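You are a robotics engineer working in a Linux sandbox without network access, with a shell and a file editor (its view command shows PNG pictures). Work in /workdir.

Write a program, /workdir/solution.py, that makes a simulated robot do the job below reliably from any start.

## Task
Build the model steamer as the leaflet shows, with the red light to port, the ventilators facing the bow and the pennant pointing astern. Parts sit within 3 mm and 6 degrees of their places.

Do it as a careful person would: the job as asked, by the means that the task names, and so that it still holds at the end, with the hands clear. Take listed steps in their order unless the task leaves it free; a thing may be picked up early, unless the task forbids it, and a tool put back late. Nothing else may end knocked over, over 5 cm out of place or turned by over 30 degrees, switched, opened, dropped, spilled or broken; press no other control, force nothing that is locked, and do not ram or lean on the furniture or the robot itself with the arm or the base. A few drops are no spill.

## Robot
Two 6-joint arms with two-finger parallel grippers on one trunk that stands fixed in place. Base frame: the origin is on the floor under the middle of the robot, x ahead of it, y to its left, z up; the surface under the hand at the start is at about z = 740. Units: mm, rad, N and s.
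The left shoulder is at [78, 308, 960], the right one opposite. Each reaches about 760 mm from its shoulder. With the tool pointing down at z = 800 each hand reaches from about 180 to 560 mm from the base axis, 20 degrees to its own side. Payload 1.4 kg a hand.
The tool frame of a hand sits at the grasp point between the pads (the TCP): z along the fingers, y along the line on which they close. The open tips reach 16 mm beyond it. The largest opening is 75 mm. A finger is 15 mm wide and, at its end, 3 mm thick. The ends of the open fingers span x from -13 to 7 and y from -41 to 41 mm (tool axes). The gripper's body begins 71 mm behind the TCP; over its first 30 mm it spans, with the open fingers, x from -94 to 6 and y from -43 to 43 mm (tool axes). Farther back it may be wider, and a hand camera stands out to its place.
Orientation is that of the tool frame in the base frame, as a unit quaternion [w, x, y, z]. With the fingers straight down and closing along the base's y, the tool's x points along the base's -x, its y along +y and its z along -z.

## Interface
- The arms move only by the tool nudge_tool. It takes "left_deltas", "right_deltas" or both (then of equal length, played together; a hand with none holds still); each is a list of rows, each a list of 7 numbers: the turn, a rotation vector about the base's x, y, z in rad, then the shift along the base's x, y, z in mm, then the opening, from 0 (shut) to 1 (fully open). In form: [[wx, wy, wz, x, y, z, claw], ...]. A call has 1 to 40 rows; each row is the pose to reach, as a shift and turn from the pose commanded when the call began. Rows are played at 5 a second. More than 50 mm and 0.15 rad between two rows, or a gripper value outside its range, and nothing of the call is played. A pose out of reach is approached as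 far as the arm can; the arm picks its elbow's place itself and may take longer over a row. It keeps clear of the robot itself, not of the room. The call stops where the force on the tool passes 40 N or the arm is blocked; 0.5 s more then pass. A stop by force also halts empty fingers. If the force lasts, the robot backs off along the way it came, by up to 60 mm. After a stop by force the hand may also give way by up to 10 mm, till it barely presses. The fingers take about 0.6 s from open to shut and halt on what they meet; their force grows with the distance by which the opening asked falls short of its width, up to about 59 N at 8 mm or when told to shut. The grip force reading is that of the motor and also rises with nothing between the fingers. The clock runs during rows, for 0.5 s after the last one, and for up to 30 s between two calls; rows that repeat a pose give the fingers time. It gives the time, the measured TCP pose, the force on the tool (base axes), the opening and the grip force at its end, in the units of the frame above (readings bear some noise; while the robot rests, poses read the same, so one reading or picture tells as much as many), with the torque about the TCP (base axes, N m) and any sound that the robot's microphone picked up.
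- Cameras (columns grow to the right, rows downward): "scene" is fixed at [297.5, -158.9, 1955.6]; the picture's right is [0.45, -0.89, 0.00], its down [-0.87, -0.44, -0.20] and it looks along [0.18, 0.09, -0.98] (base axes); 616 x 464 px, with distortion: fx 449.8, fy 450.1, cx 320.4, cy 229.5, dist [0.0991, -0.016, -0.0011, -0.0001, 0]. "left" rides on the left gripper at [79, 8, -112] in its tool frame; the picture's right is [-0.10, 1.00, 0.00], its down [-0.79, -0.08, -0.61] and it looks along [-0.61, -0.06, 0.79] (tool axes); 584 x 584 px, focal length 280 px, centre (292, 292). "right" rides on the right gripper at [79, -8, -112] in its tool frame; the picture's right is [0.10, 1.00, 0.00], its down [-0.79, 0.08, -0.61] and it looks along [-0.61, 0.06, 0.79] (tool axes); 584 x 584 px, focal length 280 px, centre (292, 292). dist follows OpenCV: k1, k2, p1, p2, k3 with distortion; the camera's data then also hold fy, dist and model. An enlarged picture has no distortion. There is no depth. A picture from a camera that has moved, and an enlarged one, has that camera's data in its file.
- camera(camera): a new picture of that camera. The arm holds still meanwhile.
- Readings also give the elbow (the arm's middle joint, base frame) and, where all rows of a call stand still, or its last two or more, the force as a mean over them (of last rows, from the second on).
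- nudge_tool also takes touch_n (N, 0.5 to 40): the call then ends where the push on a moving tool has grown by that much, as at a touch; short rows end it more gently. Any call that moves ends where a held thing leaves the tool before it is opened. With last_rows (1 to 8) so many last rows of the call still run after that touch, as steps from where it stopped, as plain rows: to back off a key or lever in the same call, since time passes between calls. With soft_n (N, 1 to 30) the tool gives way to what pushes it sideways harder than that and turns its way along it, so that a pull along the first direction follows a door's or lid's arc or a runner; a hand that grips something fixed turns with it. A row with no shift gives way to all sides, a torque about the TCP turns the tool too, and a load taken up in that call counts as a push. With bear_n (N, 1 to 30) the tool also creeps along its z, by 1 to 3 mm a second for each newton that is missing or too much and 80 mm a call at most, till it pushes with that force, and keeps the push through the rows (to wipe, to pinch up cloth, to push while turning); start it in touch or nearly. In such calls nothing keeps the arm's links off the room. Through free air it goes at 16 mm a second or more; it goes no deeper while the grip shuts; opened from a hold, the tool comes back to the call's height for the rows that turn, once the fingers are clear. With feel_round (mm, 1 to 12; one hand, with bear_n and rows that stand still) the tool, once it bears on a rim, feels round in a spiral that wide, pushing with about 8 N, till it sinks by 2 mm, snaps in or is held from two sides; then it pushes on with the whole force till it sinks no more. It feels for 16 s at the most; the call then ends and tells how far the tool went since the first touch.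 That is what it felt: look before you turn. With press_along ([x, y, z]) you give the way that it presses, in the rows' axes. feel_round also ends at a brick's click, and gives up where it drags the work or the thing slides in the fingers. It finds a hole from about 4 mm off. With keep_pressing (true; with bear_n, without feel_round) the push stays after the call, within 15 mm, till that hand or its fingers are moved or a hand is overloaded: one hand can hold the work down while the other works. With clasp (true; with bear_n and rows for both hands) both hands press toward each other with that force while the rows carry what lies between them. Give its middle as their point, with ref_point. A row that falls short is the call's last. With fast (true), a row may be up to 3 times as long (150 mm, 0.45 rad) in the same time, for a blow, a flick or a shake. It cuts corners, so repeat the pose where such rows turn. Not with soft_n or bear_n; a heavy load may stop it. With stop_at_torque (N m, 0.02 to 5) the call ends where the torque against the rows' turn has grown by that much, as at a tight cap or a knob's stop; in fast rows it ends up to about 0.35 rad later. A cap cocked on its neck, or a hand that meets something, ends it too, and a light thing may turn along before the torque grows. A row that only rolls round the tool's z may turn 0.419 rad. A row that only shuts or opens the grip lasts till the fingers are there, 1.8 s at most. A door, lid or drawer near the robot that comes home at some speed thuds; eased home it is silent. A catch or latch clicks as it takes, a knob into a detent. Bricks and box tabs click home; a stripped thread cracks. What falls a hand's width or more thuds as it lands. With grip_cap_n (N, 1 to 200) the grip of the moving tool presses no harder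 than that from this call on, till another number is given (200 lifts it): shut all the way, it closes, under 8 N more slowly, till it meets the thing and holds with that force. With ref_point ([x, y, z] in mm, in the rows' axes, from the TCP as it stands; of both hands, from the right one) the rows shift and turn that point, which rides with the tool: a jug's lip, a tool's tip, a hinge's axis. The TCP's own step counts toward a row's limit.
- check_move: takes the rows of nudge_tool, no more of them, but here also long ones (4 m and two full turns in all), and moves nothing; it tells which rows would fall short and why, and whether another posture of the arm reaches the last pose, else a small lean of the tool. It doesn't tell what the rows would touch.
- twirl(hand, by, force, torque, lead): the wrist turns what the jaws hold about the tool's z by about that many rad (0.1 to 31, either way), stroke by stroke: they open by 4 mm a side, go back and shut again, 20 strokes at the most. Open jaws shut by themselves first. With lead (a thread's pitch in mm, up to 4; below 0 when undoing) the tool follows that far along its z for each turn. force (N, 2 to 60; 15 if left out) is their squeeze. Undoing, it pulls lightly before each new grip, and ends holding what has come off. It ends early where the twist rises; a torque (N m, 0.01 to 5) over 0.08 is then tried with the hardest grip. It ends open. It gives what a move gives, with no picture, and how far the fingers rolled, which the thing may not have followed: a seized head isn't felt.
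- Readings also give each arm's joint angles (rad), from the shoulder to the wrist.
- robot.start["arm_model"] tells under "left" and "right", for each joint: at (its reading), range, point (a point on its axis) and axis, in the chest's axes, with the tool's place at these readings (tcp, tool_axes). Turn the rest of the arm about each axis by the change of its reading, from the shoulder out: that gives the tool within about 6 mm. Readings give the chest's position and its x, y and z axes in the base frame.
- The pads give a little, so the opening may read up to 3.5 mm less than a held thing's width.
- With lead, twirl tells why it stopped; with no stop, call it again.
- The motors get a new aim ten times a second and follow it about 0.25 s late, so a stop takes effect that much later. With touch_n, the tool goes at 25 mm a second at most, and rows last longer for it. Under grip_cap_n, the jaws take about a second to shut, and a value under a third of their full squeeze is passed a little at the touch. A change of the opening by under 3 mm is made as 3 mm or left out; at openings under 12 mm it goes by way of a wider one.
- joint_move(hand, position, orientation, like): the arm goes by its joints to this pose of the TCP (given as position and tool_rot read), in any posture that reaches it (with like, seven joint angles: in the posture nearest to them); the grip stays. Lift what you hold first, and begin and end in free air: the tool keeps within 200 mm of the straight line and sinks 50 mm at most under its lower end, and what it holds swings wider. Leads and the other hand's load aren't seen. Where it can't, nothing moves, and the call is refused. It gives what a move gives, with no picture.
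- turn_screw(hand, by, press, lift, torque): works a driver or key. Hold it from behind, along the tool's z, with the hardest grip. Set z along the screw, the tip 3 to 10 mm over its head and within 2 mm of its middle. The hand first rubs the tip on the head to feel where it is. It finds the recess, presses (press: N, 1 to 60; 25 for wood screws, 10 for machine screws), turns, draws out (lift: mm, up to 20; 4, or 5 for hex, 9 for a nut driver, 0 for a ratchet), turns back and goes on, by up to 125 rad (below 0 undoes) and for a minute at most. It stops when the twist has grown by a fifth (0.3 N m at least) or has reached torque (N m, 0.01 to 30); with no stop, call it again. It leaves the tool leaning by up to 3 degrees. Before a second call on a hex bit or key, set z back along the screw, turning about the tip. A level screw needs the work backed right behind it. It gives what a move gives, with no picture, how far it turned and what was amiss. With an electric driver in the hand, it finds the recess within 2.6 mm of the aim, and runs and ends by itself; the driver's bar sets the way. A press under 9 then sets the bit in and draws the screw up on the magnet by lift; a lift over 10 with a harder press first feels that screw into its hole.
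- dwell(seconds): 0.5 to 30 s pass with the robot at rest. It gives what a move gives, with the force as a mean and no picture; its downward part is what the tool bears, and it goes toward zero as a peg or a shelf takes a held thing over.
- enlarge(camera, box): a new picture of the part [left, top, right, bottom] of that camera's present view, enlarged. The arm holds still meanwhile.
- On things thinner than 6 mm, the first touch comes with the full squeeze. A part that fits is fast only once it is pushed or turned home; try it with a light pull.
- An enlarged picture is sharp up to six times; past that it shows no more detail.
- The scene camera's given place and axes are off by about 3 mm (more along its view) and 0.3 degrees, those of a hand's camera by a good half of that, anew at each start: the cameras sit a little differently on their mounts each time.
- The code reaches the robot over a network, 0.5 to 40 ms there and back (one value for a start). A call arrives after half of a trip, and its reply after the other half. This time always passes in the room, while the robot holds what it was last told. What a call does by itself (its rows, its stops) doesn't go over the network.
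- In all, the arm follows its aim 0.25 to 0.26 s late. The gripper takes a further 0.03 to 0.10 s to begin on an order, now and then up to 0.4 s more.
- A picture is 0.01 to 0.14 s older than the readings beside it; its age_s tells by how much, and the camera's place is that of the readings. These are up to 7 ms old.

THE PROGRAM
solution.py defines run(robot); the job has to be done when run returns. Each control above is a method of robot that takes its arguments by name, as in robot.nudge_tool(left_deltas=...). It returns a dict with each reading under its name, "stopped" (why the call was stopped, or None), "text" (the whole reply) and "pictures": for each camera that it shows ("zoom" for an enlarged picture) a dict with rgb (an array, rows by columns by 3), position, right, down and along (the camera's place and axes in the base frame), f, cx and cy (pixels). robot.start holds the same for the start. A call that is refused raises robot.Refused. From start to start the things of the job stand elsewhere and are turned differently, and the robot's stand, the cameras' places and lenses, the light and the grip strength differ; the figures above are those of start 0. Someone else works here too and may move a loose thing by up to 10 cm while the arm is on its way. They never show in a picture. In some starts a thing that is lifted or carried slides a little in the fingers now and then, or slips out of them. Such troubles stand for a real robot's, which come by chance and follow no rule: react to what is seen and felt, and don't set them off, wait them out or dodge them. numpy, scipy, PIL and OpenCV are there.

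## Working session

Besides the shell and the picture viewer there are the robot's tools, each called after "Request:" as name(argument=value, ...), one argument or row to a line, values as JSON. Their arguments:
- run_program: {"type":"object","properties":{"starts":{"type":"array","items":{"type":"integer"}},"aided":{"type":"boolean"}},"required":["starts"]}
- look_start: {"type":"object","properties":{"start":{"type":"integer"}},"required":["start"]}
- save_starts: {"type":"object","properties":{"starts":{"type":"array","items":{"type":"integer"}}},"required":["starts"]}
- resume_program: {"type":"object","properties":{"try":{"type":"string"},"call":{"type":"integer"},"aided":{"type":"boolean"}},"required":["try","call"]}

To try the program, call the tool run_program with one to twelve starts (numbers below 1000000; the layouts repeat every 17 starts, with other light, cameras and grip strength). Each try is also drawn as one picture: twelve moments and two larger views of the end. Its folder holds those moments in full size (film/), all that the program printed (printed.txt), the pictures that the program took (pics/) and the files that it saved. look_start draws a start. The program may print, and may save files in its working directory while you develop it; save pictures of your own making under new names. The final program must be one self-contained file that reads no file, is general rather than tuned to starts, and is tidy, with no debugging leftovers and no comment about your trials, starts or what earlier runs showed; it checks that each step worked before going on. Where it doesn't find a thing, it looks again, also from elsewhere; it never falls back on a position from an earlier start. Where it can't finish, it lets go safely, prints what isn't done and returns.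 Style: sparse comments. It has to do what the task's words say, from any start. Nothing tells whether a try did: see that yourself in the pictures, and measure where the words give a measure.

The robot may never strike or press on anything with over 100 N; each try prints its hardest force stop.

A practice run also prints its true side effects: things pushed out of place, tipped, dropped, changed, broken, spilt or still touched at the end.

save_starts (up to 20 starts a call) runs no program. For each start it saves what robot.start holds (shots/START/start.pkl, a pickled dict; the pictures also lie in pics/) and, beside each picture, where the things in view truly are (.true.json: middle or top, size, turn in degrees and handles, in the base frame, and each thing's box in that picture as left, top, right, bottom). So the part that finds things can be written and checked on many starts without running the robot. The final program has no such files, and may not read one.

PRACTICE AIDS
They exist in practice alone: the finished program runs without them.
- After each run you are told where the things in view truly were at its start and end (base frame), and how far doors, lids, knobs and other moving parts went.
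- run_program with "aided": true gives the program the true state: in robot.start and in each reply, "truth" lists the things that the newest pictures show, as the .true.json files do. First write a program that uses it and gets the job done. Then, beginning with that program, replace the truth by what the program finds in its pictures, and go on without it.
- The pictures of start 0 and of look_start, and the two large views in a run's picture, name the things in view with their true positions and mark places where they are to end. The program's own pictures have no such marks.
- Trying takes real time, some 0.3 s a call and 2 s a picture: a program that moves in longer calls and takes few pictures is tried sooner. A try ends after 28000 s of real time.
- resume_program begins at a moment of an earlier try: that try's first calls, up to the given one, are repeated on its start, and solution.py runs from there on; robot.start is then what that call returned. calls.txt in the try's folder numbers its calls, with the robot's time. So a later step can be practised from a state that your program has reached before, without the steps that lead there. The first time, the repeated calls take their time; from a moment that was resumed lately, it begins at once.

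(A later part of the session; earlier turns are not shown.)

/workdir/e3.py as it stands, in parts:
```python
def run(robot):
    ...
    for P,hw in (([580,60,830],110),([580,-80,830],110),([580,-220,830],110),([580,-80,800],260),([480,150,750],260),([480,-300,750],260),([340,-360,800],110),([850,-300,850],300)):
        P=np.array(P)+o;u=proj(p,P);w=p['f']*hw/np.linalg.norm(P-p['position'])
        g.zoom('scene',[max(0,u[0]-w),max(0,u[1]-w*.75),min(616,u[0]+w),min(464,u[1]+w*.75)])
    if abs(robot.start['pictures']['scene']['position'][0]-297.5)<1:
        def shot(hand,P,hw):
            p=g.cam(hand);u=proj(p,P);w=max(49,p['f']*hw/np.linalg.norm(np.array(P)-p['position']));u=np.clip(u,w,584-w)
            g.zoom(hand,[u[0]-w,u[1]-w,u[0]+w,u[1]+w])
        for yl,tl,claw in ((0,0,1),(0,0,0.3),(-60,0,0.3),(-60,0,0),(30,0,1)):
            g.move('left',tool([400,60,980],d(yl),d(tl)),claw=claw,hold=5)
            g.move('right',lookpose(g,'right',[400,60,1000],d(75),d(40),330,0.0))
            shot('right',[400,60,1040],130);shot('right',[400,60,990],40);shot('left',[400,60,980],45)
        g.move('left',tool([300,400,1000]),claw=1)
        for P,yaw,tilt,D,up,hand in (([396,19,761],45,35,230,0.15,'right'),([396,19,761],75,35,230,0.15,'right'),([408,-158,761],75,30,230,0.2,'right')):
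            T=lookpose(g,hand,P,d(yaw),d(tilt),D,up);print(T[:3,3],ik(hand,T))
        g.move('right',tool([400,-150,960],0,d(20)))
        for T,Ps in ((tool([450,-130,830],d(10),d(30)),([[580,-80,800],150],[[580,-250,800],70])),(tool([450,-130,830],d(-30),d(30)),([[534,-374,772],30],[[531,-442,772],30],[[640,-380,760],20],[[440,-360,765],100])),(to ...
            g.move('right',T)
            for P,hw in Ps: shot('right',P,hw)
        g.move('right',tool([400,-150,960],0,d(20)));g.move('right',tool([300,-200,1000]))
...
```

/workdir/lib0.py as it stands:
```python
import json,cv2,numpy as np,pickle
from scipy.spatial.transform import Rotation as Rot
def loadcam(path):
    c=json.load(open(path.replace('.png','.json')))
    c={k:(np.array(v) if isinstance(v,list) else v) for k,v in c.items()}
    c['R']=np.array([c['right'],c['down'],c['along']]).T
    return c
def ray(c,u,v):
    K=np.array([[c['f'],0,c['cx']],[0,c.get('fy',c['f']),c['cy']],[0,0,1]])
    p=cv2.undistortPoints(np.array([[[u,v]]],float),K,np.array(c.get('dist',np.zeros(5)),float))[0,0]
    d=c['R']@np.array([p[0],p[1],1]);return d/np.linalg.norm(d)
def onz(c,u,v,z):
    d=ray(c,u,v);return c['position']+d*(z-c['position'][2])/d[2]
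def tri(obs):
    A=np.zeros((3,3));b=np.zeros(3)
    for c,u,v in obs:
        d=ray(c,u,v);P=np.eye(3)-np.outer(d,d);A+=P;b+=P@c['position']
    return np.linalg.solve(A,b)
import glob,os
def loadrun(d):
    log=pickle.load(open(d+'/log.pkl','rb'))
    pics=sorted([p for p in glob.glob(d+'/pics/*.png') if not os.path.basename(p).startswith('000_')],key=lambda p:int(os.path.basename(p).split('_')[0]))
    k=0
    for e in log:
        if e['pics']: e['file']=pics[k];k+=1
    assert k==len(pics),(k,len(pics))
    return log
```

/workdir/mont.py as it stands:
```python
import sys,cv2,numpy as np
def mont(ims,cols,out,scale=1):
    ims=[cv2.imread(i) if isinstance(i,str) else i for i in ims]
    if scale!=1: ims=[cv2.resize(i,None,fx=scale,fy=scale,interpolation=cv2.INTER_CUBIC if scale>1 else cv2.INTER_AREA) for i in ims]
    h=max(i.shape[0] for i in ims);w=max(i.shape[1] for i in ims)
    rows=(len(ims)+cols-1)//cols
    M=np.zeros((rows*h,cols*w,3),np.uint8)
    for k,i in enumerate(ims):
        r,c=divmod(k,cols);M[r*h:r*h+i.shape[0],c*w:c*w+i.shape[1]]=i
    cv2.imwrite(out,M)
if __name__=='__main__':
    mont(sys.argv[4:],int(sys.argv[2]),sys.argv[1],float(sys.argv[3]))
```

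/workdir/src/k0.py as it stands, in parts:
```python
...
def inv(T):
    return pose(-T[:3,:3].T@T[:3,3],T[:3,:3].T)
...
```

Request:
run_program(
  starts=[0,3,8],
  aided=true,
)

```text
start 0: the program crashed; ended at 0 s after 0 calls; force stops 0; side effects: none; picture: runs/005_start0/film.png
truly, at the start (base frame, mm): long saloon middle [384.0, 247.0, 764.0], turned 47.0 degrees; boat deck middle [440.0, -360.0, 768.0], turned -90.0 degrees; wheelhouse middle [539.0, 388.0, 759.0], turned 3.0 degrees; stern cabin middle [466.0, 117.0, 761.0], turned 74.0 degrees; funnel middle [626.0, 358.0, 774.0], turned -105.0 degrees; brass binnacle middle [561.0, 220.0, 760.0], turned 176.0 degrees; capstan middle [641.0, 214.0, 759.0], turned 83.0 degrees; red side light middle [640.0, -380.0, 759.0], turned -72.0 degrees; cowl ventilator middle [534.0, -374.0, 772.0], turned -53.0 degrees; lifeboat middle [396.0, 19.0, 761.0], turned -101.0 degrees; hatch cover middle [353.0, 111.0, 758.0], turned 10.0 degrees; green side light middle [545.0, -484.0, 749.0], turned 107.0 degrees; cowl ventilator middle [531.0, -442.0, 772.0], turned 147.0 degrees; lifeboat middle [408.0, -158.0, 761.0], turned -180.0 degrees; hatch cover middle [368.0, -57.0, 758.0], turned -83.0 degrees; foremast middle [340.0, -310.0, 826.0], turned -90.0 degrees
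truly, at the end (base frame, mm): long saloon middle [384.0, 247.0, 764.0], turned 47.0 degrees; boat deck middle [440.0, -360.0, 768.0], turned -90.0 degrees; wheelhouse middle [539.0, 388.0, 759.0], turned 3.0 degrees; stern cabin middle [466.0, 117.0, 761.0], turned 74.0 degrees; funnel middle [626.0, 358.0, 774.0], turned -105.0 degrees; brass binnacle middle [561.0, 220.0, 760.0], turned 176.0 degrees; capstan middle [641.0, 214.0, 759.0], turned 83.0 degrees; red side light middle [640.0, -380.0, 759.0], turned -72.0 degrees; cowl ventilator middle [534.0, -374.0, 772.0], turned -53.0 degrees; lifeboat middle [396.0, 19.0, 761.0], turned -101.0 degrees; hatch cover middle [353.0, 111.0, 758.0], turned 10.0 degrees; green side light middle [545.0, -484.0, 749.0], turned 107.0 degrees; cowl ventilator middle [531.0, -442.0, 772.0], turned 147.0 degrees; lifeboat middle [408.0, -158.0, 761.0], turned -180.0 degrees; hatch cover middle [368.0, -57.0, 758.0], turned -83.0 degrees; foremast middle [340.0, -310.0, 826.0], turned -90.0 degrees
Traceback (most recent call last):
  File "solution.py", line 88, in run
    g.move('left',tool([180,560,1030],d(60),0));g.move('right',tool([180,-560,1030],d(-60),0))
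    ~~~~~~^^^^^^^^^^^^^^^^^^^^^^^^^^^^^^^^^^^^^
  File "solution.py", line 62, in move
    assert qb is not None,'no ik'
           ^^^^^^^^^^^^^^
AssertionError: no ik

start 3: the program crashed; ended at 0 s after 0 calls; force stops 0; side effects: none; picture: runs/005_start3/film.png
truly, at the start (base frame, mm): long saloon middle [380.0, 228.0, 764.0], turned -139.0 degrees; boat deck middle [440.0, -360.0, 768.0], turned -90.0 degrees; wheelhouse middle [442.0, 353.0, 759.0], turned -57.0 degrees; stern cabin middle [489.0, 112.0, 761.0], turned -95.0 degrees; funnel middle [679.0, 335.0, 774.0], turned 44.0 degrees; brass binnacle middle [559.0, 191.0, 760.0], turned 164.0 degrees; capstan middle [641.0, 201.0, 759.0], turned 93.0 degrees; red side light middle [431.0, -225.0, 759.0], turned 151.0 degrees; cowl ventilator middle [564.0, -414.0, 772.0], turned 40.0 degrees; lifeboat middle [321.0, -164.0, 761.0], turned -34.0 degrees; hatch cover middle [480.0, -176.0, 758.0], turned -145.0 degrees; green side light middle [591.0, -448.0, 759.0], turned -92.0 degrees; cowl ventilator middle [521.0, -433.0, 772.0], turned -164.0 degrees; lifeboat middle [378.0, -36.0, 761.0], turned 160.0 degrees; hatch cover middle [397.0, -162.0, 758.0], turned -71.0 degrees; foremast middle [340.0, -310.0, 826.0], turned -90.0 degrees
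truly, at the end (base frame, mm): long saloon middle [380.0, 228.0, 764.0], turned -139.0 degrees; boat deck middle [440.0, -360.0, 768.0], turned -90.0 degrees; wheelhouse middle [442.0, 353.0, 759.0], turned -57.0 degrees; stern cabin middle [489.0, 112.0, 761.0], turned -95.0 degrees; funnel middle [679.0, 335.0, 774.0], turned 44.0 degrees; brass binnacle middle [559.0, 191.0, 760.0], turned 164.0 degrees; capstan middle [641.0, 201.0, 759.0], turned 93.0 degrees; red side light middle [431.0, -225.0, 759.0], turned 151.0 degrees; cowl ventilator middle [564.0, -414.0, 772.0], turned 40.0 degrees; lifeboat middle [321.0, -164.0, 761.0], turned -34.0 degrees; hatch cover middle [480.0, -176.0, 758.0], turned -145.0 degrees; green side light middle [591.0, -448.0, 759.0], turned -92.0 degrees; cowl ventilator middle [521.0, -433.0, 772.0], turned -164.0 degrees; lifeboat middle [378.0, -36.0, 761.0], turned 160.0 degrees; hatch cover middle [397.0, -162.0, 758.0], turned -71.0 degrees; foremast middle [340.0, -310.0, 826.0], turned -90.0 degrees
Traceback (most recent call last):
  File "solution.py", line 88, in run
    g.move('left',tool([180,560,1030],d(60),0));g.move('right',tool([180,-560,1030],d(-60),0))
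    ~~~~~~^^^^^^^^^^^^^^^^^^^^^^^^^^^^^^^^^^^^^
  File "solution.py", line 62, in move
    assert qb is not None,'no ik'
           ^^^^^^^^^^^^^^
AssertionError: no ik

start 8: the program crashed; ended at 0 s after 0 calls; force stops 0; side effects: none; picture: runs/005_start8/film.png
truly, at the start (base frame, mm): long saloon middle [410.0, 305.0, 764.0], turned -90.0 degrees; boat deck middle [490.0, -260.0, 768.0], turned -90.0 degrees; wheelhouse middle [480.0, 398.0, 769.0], turned -167.0 degrees; stern cabin middle [495.0, 285.0, 761.0], turned -90.0 degrees; funnel middle [596.0, 463.0, 774.0], turned 28.0 degrees; brass binnacle middle [727.0, 329.0, 747.0], turned 164.0 degrees; capstan middle [541.0, 206.0, 759.0], turned 54.0 degrees; red side light middle [350.0, -185.0, 746.0], turned 91.0 degrees; cowl ventilator middle [618.0, -233.0, 772.0], turned -25.0 degrees; lifeboat middle [366.0, -49.0, 761.0], turned -26.0 degrees; hatch cover middle [393.0, -142.0, 758.0], turned 105.0 degrees; green side light middle [588.0, -443.0, 749.0], turned 101.0 degrees; cowl ventilator middle [581.0, -341.0, 772.0], turned 118.0 degrees; lifeboat middle [489.0, -120.0, 761.0], turned -114.0 degrees; hatch cover middle [401.0, 25.0, 758.0], turned -132.0 degrees; foremast middle [390.0, -210.0, 826.0], turned -90.0 degrees
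truly, at the end (base frame, mm): long saloon middle [410.0, 305.0, 764.0], turned -90.0 degrees; boat deck middle [490.0, -260.0, 768.0], turned -90.0 degrees; wheelhouse middle [480.0, 398.0, 769.0], turned -167.0 degrees; stern cabin middle [495.0, 285.0, 761.0], turned -90.0 degrees; funnel middle [596.0, 463.0, 774.0], turned 28.0 degrees; brass binnacle middle [727.0, 329.0, 747.0], turned 164.0 degrees; capstan middle [541.0, 206.0, 759.0], turned 54.0 degrees; red side light middle [350.0, -185.0, 746.0], turned 91.0 degrees; cowl ventilator middle [618.0, -233.0, 772.0], turned -25.0 degrees; lifeboat middle [366.0, -49.0, 761.0], turned -26.0 degrees; hatch cover middle [393.0, -142.0, 758.0], turned 105.0 degrees; green side light middle [588.0, -443.0, 749.0], turned 101.0 degrees; cowl ventilator middle [581.0, -341.0, 772.0], turned 118.0 degrees; lifeboat middle [489.0, -120.0, 761.0], turned -114.0 degrees; hatch cover middle [401.0, 25.0, 758.0], turned -132.0 degrees; foremast middle [390.0, -210.0, 826.0], turned -90.0 degrees
Traceback (most recent call last):
  File "solution.py", line 88, in run
    g.move('left',tool([180,560,1030],d(60),0));g.move('right',tool([180,-560,1030],d(-60),0))
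    ~~~~~~^^^^^^^^^^^^^^^^^^^^^^^^^^^^^^^^^^^^^
  File "solution.py", line 62, in move
    assert qb is not None,'no ik'
           ^^^^^^^^^^^^^^
AssertionError: no ik
```

```bash
cd /workdir; cat > dry.py <<'E'
import pickle,json,sys,runpy,numpy as np,copy
from scipy.spatial.transform import Rotation as Rot
ns=runpy.run_path('solution.py')
class Fake:
    def __init__(s,st):
        s.start=pickle.load(open(f'shots/{st}/start.pkl','rb'))
        s.start['truth']=json.load(open(f'shots/{st}/pics/000_scene.true.json'))['things']
        s.T={h:ns['read_T'](s.start,h) for h in('left','right')}
        s.M={h:np.linalg.inv(s.T[h])@ns['camT'](s.start['pictures'][h]) for h in s.T}
    def rd(s):
        r=dict(s.start);r['pictures']={}
        for h,T in s.T.items():
            r[h+'_position']=list(T[:3,3]);q=Rot.from_matrix(T[:3,:3]).as_quat();r[h+'_tool_rot']=[q[3],*q[:3]]
        return r
    def nudge_tool(s,**kw):
        for h in s.T:
            if h+'_deltas' in kw:
                a=np.array([[0]*7]+kw[h+'_deltas']);assert len(a)<=41
                assert np.linalg.norm(np.diff(a[:,3:6],axis=0),axis=1).max()<=50
                T=s.T[h];T[:3,3]+=a[-1,3:6];T[:3,:3]=Rot.from_rotvec(a[-1,:3]).as_matrix()@T[:3,:3]
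        return s.rd()
    def camera(s,camera):
        r=s.rd();p=dict(s.start['pictures'][camera])
        if camera!='scene':
            C=s.T[camera]@s.M[camera];p.update(position=C[:3,3],right=C[:3,0],down=C[:3,1],along=C[:3,2])
        r['pictures']={camera:p};return r
    def enlarge(s,camera,box):
        r=s.camera(camera);r['pictures']={'zoom':r['pictures'][camera]};return r
    def __getattr__(s,n): return lambda **kw:s.rd()
ns['run'](Fake(int(sys.argv[1])))
print('dry ok')
E
sed -i "s/tool(\[180,560,1030\],d(60),0)/tool([180,560,1030],d(60),d(15))/; s/tool(\[180,-560,1030\],d(-60),0)/tool([180,-560,1030],d(-60),d(15))/" e3.py
sed -i "s/assert qb is not None,'no ik'/assert qb is not None,('no ik',hand,T[:3,3])/" src/k0.py
cat src/k0.py e3.py > solution.py; python3 dry.py 0 2>&1 | tail -5
```

```text
    ~~~~~~^^^^^^^^^^^^^^^^^^^^^^^^^^^^^^^^^^^^^^^^^^^^^^^^^^^^^^^^
  File "solution.py", line 62, in move
    assert qb is not None,('no ik',hand,T[:3,3])
           ^^^^^^^^^^^^^^
AssertionError: ('no ik', 'left', array([400.,  60., 980.]))
```

```bash
cd /workdir; sed -i "s/400,60,980/340,80,960/g; s/400,60,1000/340,80,980/g; s/400,60,1040/340,80,1020/; s/400,60,990/340,80,970/; s/d(75),d(40),330/d(90),d(40),300/" e3.py
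cat src/k0.py e3.py > solution.py; python3 dry.py 0 2>&1 | tail -5
```

```text
[0. 0. 0.]
[343.   -38.2  814.71] [ 0.74  0.31  2.26 -0.04 -0.03 -0.04]
[378.7  -57.03 814.71] [ 0.55  0.42  2.08  0.18 -0.41 -0.66]
[ 392.63 -223.09  830.99] [ 0.1   0.31  2.1   0.53 -0.49 -1.15]
dry ok
```

Request:
run_program(
  starts=[0,3,8],
  aided=true,
)

```text
start 0: the program ran to its end; ended at 76 s after 97 calls; force stops 0; side effects: none; picture: runs/006_start0/film.png
truly, at the start (base frame, mm): long saloon middle [384.0, 247.0, 764.0], turned 47.0 degrees; boat deck middle [440.0, -360.0, 768.0], turned -90.0 degrees; wheelhouse middle [539.0, 388.0, 759.0], turned 3.0 degrees; stern cabin middle [466.0, 117.0, 761.0], turned 74.0 degrees; funnel middle [626.0, 358.0, 774.0], turned -105.0 degrees; brass binnacle middle [561.0, 220.0, 760.0], turned 176.0 degrees; capstan middle [641.0, 214.0, 759.0], turned 83.0 degrees; red side light middle [640.0, -380.0, 759.0], turned -72.0 degrees; cowl ventilator middle [534.0, -374.0, 772.0], turned -53.0 degrees; lifeboat middle [396.0, 19.0, 761.0], turned -101.0 degrees; hatch cover middle [353.0, 111.0, 758.0], turned 10.0 degrees; green side light middle [545.0, -484.0, 749.0], turned 107.0 degrees; cowl ventilator middle [531.0, -442.0, 772.0], turned 147.0 degrees; lifeboat middle [408.0, -158.0, 761.0], turned -180.0 degrees; hatch cover middle [368.0, -57.0, 758.0], turned -83.0 degrees; foremast middle [340.0, -310.0, 826.0], turned -90.0 degrees
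truly, at the end (base frame, mm): long saloon middle [384.0, 247.0, 764.0], turned 47.0 degrees; boat deck middle [440.0, -360.0, 768.0], turned -90.0 degrees; wheelhouse middle [539.0, 388.0, 759.0], turned 3.0 degrees; stern cabin middle [466.0, 117.0, 761.0], turned 74.0 degrees; funnel middle [626.0, 358.0, 774.0], turned -105.0 degrees; brass binnacle middle [561.0, 220.0, 760.0], turned 176.0 degrees; capstan middle [641.0, 214.0, 759.0], turned 83.0 degrees; red side light middle [640.0, -380.0, 759.0], turned -72.0 degrees; cowl ventilator middle [534.0, -374.0, 772.0], turned -53.0 degrees; lifeboat middle [396.0, 19.0, 761.0], turned -101.0 degrees; hatch cover middle [353.0, 111.0, 758.0], turned 10.0 degrees; green side light middle [545.0, -484.0, 749.0], turned 107.0 degrees; cowl ventilator middle [531.0, -442.0, 772.0], turned 147.0 degrees; lifeboat middle [408.0, -158.0, 761.0], turned -180.0 degrees; hatch cover middle [368.0, -57.0, 758.0], turned -83.0 degrees; foremast middle [340.0, -310.0, 826.0], turned -90.0 degrees
[0. 0. 0.]
[343.   -38.2  814.71] [ 0.74  0.31  2.26 -0.04 -0.03 -0.04]
[378.7  -57.03 814.71] [ 0.55  0.42  2.08  0.18 -0.41 -0.66]
[ 392.63 -223.09  830.99] [ 0.1   0.31  2.1   0.53 -0.49 -1.15]

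start 3: the program ran to its end; ended at 8 s after 11 calls; force stops 0; side effects: none; picture: runs/006_start3/film.png
truly, at the start (base frame, mm): long saloon middle [380.0, 228.0, 764.0], turned -139.0 degrees; boat deck middle [440.0, -360.0, 768.0], turned -90.0 degrees; wheelhouse middle [442.0, 353.0, 759.0], turned -57.0 degrees; stern cabin middle [489.0, 112.0, 761.0], turned -95.0 degrees; funnel middle [679.0, 335.0, 774.0], turned 44.0 degrees; brass binnacle middle [559.0, 191.0, 760.0], turned 164.0 degrees; capstan middle [641.0, 201.0, 759.0], turned 93.0 degrees; red side light middle [431.0, -225.0, 759.0], turned 151.0 degrees; cowl ventilator middle [564.0, -414.0, 772.0], turned 40.0 degrees; lifeboat middle [321.0, -164.0, 761.0], turned -34.0 degrees; hatch cover middle [480.0, -176.0, 758.0], turned -145.0 degrees; green side light middle [591.0, -448.0, 759.0], turned -92.0 degrees; cowl ventilator middle [521.0, -433.0, 772.0], turned -164.0 degrees; lifeboat middle [378.0, -36.0, 761.0], turned 160.0 degrees; hatch cover middle [397.0, -162.0, 758.0], turned -71.0 degrees; foremast middle [340.0, -310.0, 826.0], turned -90.0 degrees
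truly, at the end (base frame, mm): long saloon middle [380.0, 228.0, 764.0], turned -139.0 degrees; boat deck middle [440.0, -360.0, 768.0], turned -90.0 degrees; wheelhouse middle [442.0, 353.0, 759.0], turned -57.0 degrees; stern cabin middle [489.0, 112.0, 761.0], turned -95.0 degrees; funnel middle [679.0, 335.0, 774.0], turned 44.0 degrees; red side light middle [431.0, -225.0, 759.0], turned 151.0 degrees; cowl ventilator middle [564.0, -414.0, 772.0], turned 40.0 degrees; lifeboat middle [321.0, -164.0, 761.0], turned -34.0 degrees; hatch cover middle [480.0, -176.0, 758.0], turned -145.0 degrees; green side light middle [591.0, -448.0, 759.0], turned -92.0 degrees; cowl ventilator middle [521.0, -433.0, 772.0], turned -164.0 degrees; lifeboat middle [378.0, -36.0, 761.0], turned 160.0 degrees; hatch cover middle [397.0, -162.0, 758.0], turned -71.0 degrees; foremast middle [340.0, -310.0, 826.0], turned -90.0 degrees; mainmast middle [340.0, -360.0, 822.0], turned -90.0 degrees; lookout barrel middle [575.0, 357.0, 748.0], turned -171.0 degrees
[0. 0. 0.]

start 8: the program ran to its end; ended at 6 s after 11 calls; force stops 0; side effects: none; picture: runs/006_start8/film.png
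truly, at the start (base frame, mm): long saloon middle [410.0, 305.0, 764.0], turned -90.0 degrees; boat deck middle [490.0, -260.0, 768.0], turned -90.0 degrees; wheelhouse middle [480.0, 398.0, 769.0], turned -167.0 degrees; stern cabin middle [495.0, 285.0, 761.0], turned -90.0 degrees; funnel middle [596.0, 463.0, 774.0], turned 28.0 degrees; brass binnacle middle [727.0, 329.0, 747.0], turned 164.0 degrees; capstan middle [541.0, 206.0, 759.0], turned 54.0 degrees; red side light middle [350.0, -185.0, 746.0], turned 91.0 degrees; cowl ventilator middle [618.0, -233.0, 772.0], turned -25.0 degrees; lifeboat middle [366.0, -49.0, 761.0], turned -26.0 degrees; hatch cover middle [393.0, -142.0, 758.0], turned 105.0 degrees; green side light middle [588.0, -443.0, 749.0], turned 101.0 degrees; cowl ventilator middle [581.0, -341.0, 772.0], turned 118.0 degrees; lifeboat middle [489.0, -120.0, 761.0], turned -114.0 degrees; hatch cover middle [401.0, 25.0, 758.0], turned -132.0 degrees; foremast middle [390.0, -210.0, 826.0], turned -90.0 degrees
truly, at the end (base frame, mm): long saloon middle [410.0, 305.0, 764.0], turned -90.0 degrees; boat deck middle [490.0, -260.0, 768.0], turned -90.0 degrees; wheelhouse middle [480.0, 398.0, 769.0], turned -167.0 degrees; stern cabin middle [495.0, 285.0, 761.0], turned -90.0 degrees; funnel middle [596.0, 463.0, 774.0], turned 28.0 degrees; brass binnacle middle [727.0, 329.0, 747.0], turned 164.0 degrees; capstan middle [541.0, 206.0, 759.0], turned 54.0 degrees; red side light middle [350.0, -185.0, 746.0], turned 91.0 degrees; cowl ventilator middle [618.0, -233.0, 772.0], turned -25.0 degrees; lifeboat middle [366.0, -49.0, 761.0], turned -26.0 degrees; hatch cover middle [393.0, -142.0, 758.0], turned 105.0 degrees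; green side light middle [588.0, -443.0, 749.0], turned 101.0 degrees; cowl ventilator middle [581.0, -341.0, 772.0], turned 118.0 degrees; lifeboat middle [489.0, -120.0, 761.0], turned -114.0 degrees; hatch cover middle [401.0, 25.0, 758.0], turned -132.0 degrees; foremast middle [390.0, -210.0, 826.0], turned -90.0 degrees
[ 50. 100.   0.]
```

```bash
cd /workdir; cat > t4.py <<'E'
from lib0 import *
from mont import mont
import sys
log=loadrun(sys.argv[1])
z=[e for e in log if e['kind']=='zoom' and e['cam']!='scene']
ims=[]
for e in z:
    im=cv2.imread(e['file'])[::-1,::-1].copy()
    im=(255*(im/255.)**0.75).astype(np.uint8)
    cv2.putText(im,os.path.basename(e['file'])[:3],(5,25),0,0.8,(0,255,255),2);ims.append(im)
for k in range(0,len(ims),15): mont(ims[k:k+15],5,f'v/s{k//15}.png',0.62)
print(len(ims))
E
ls runs; python3 t4.py runs/006_start0
```

```text
002_start0
003_start0
004_start0
005_start0
005_start3
005_start8
006_start0
006_start3
006_start8
32
```

View /workdir/v/s0.png

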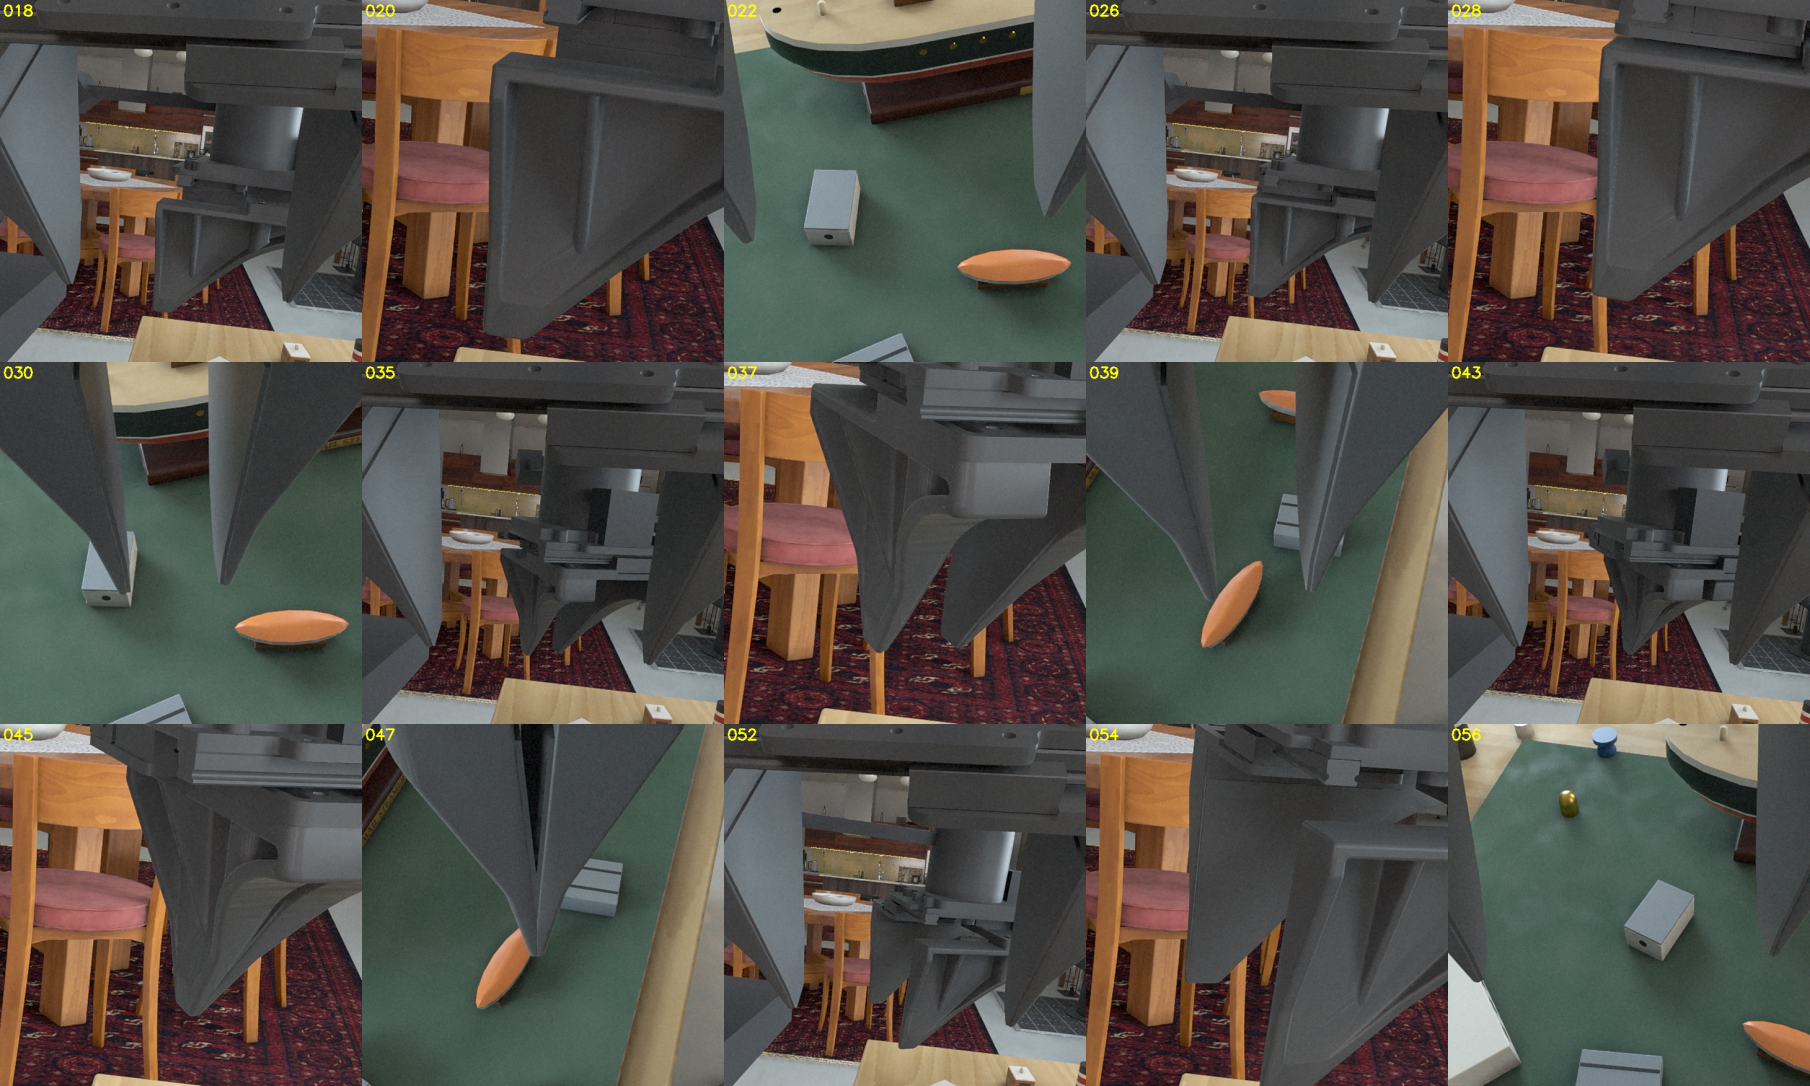

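View /workdir/v/s1.png

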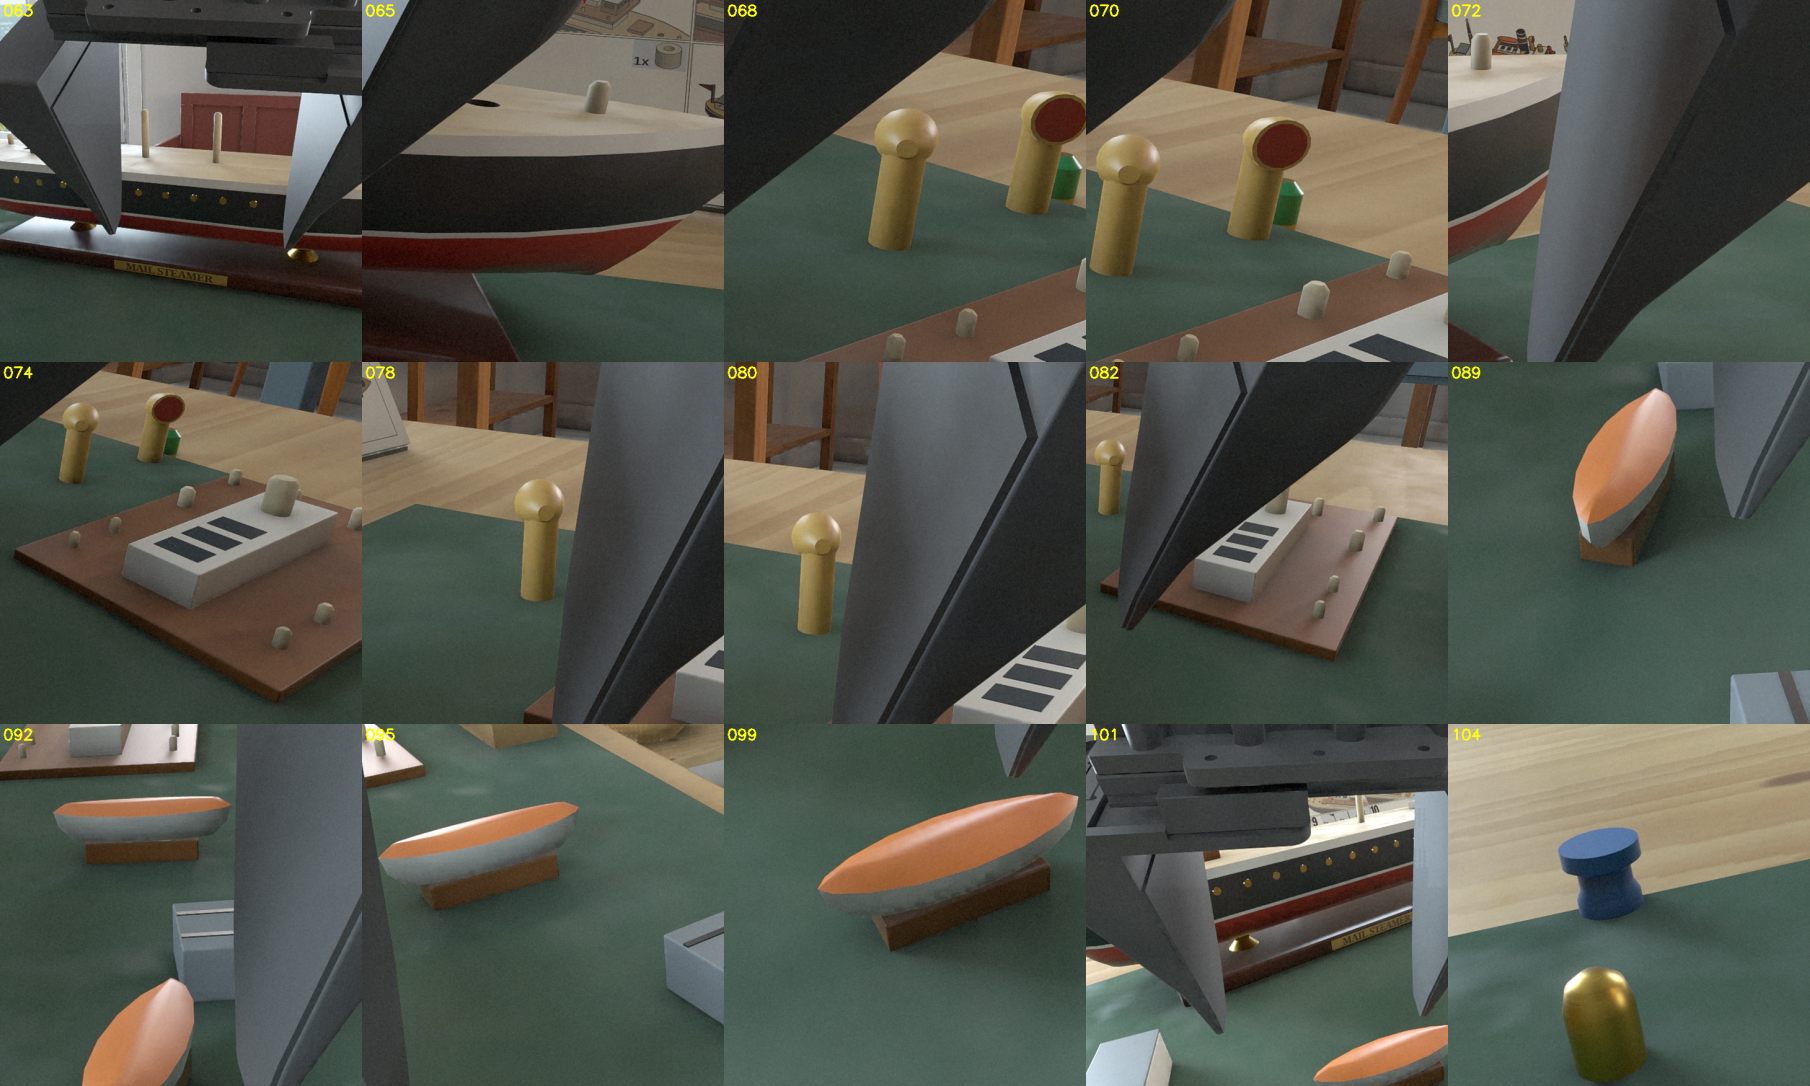

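```bash
cd /workdir; cat > t5.py <<'E'
from lib0 import *
from mont import mont
def rect(f,z,X0,X1,Y0,Y1,s,o):
    c=loadcam(f);im=cv2.imread(f)
    X,Y=np.meshgrid(np.arange(X0,X1,1/s),np.arange(Y1,Y0,-1/s))
    P=np.stack([o[0]+Y,o[1]-X,0*X+z],-1)
    q=(P-c['position'])@c['R']
    u=c['cx']-.5+c['f']*q[...,0]/q[...,2];v=c['cy']-.5+c['f']*q[...,1]/q[...,2]
    out=cv2.remap(im,u.astype('f4'),v.astype('f4'),cv2.INTER_CUBIC)
    return out
obs=[]
for s,o in ((0,(580,-80)),(3,(580,-80)),(8,(630,20))):
    z=[e['file'] for e in loadrun(f'runs/006_start{s}') if e['kind']=='zoom' and e['cam']=='scene']
    for k,X in ((0,-147),(0,-207),(2,147)):
        c=loadcam(z[k]);im=cv2.imread(z[k]).max(2)
        n,l,st,ce=cv2.connectedComponentsWithStats((im<45).astype('u1'))
        best=min(range(1,n),key=lambda i:np.linalg.norm(onz(c,*(ce[i]+.5),828)[:2]-[o[0],o[1]-X])+(1000 if st[i,4]<10 else 0))
        c['position']=c['position']-[o[0]-580,o[1]+80,0]
        obs.append((c,*(ce[best]+.5)))
for k in range(3): print(tri(obs[k::3]))
z=[e['file'] for e in loadrun(f'runs/006_start0') if e['kind']=='zoom' and e['cam']=='scene']
ims=[]
for k,(a,b) in ((0,(-230,-60)),(2,(60,230))):
    im=rect(z[k],828,a,b,-60,60,5.5,(580,-80))
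    for X in range(a,b,10):
        cv2.line(im,(int((X-a)*5.5),0),(int((X-a)*5.5),12),(0,255,255))
        if X%20==0: cv2.putText(im,str(X),(int((X-a)*5.5)-15,28),0,.45,(0,255,255))
    for Y in range(-50,60,10):
        cv2.line(im,(0,int((60-Y)*5.5)),(12,int((60-Y)*5.5)),(0,255,255));cv2.putText(im,str(Y),(14,int((60-Y)*5.5)+4),0,.45,(0,255,255))
    ims.append(im)
mont(ims,2,'v/a.png')
a=rect(z[4],750,-420,0,-300,100,2.2,(580,-80));b=rect(z[5],750,0,420,-300,100,2.2,(580,-80))
cv2.imwrite('v/b.png',np.hstack([a,b]))
E
python3 t5.py
```

```text
[578.45470769  68.94639023 831.69441655]
[578.40373856 129.02261165 831.58901998]
[ 578.63331971 -224.01613828  832.19117099]
```

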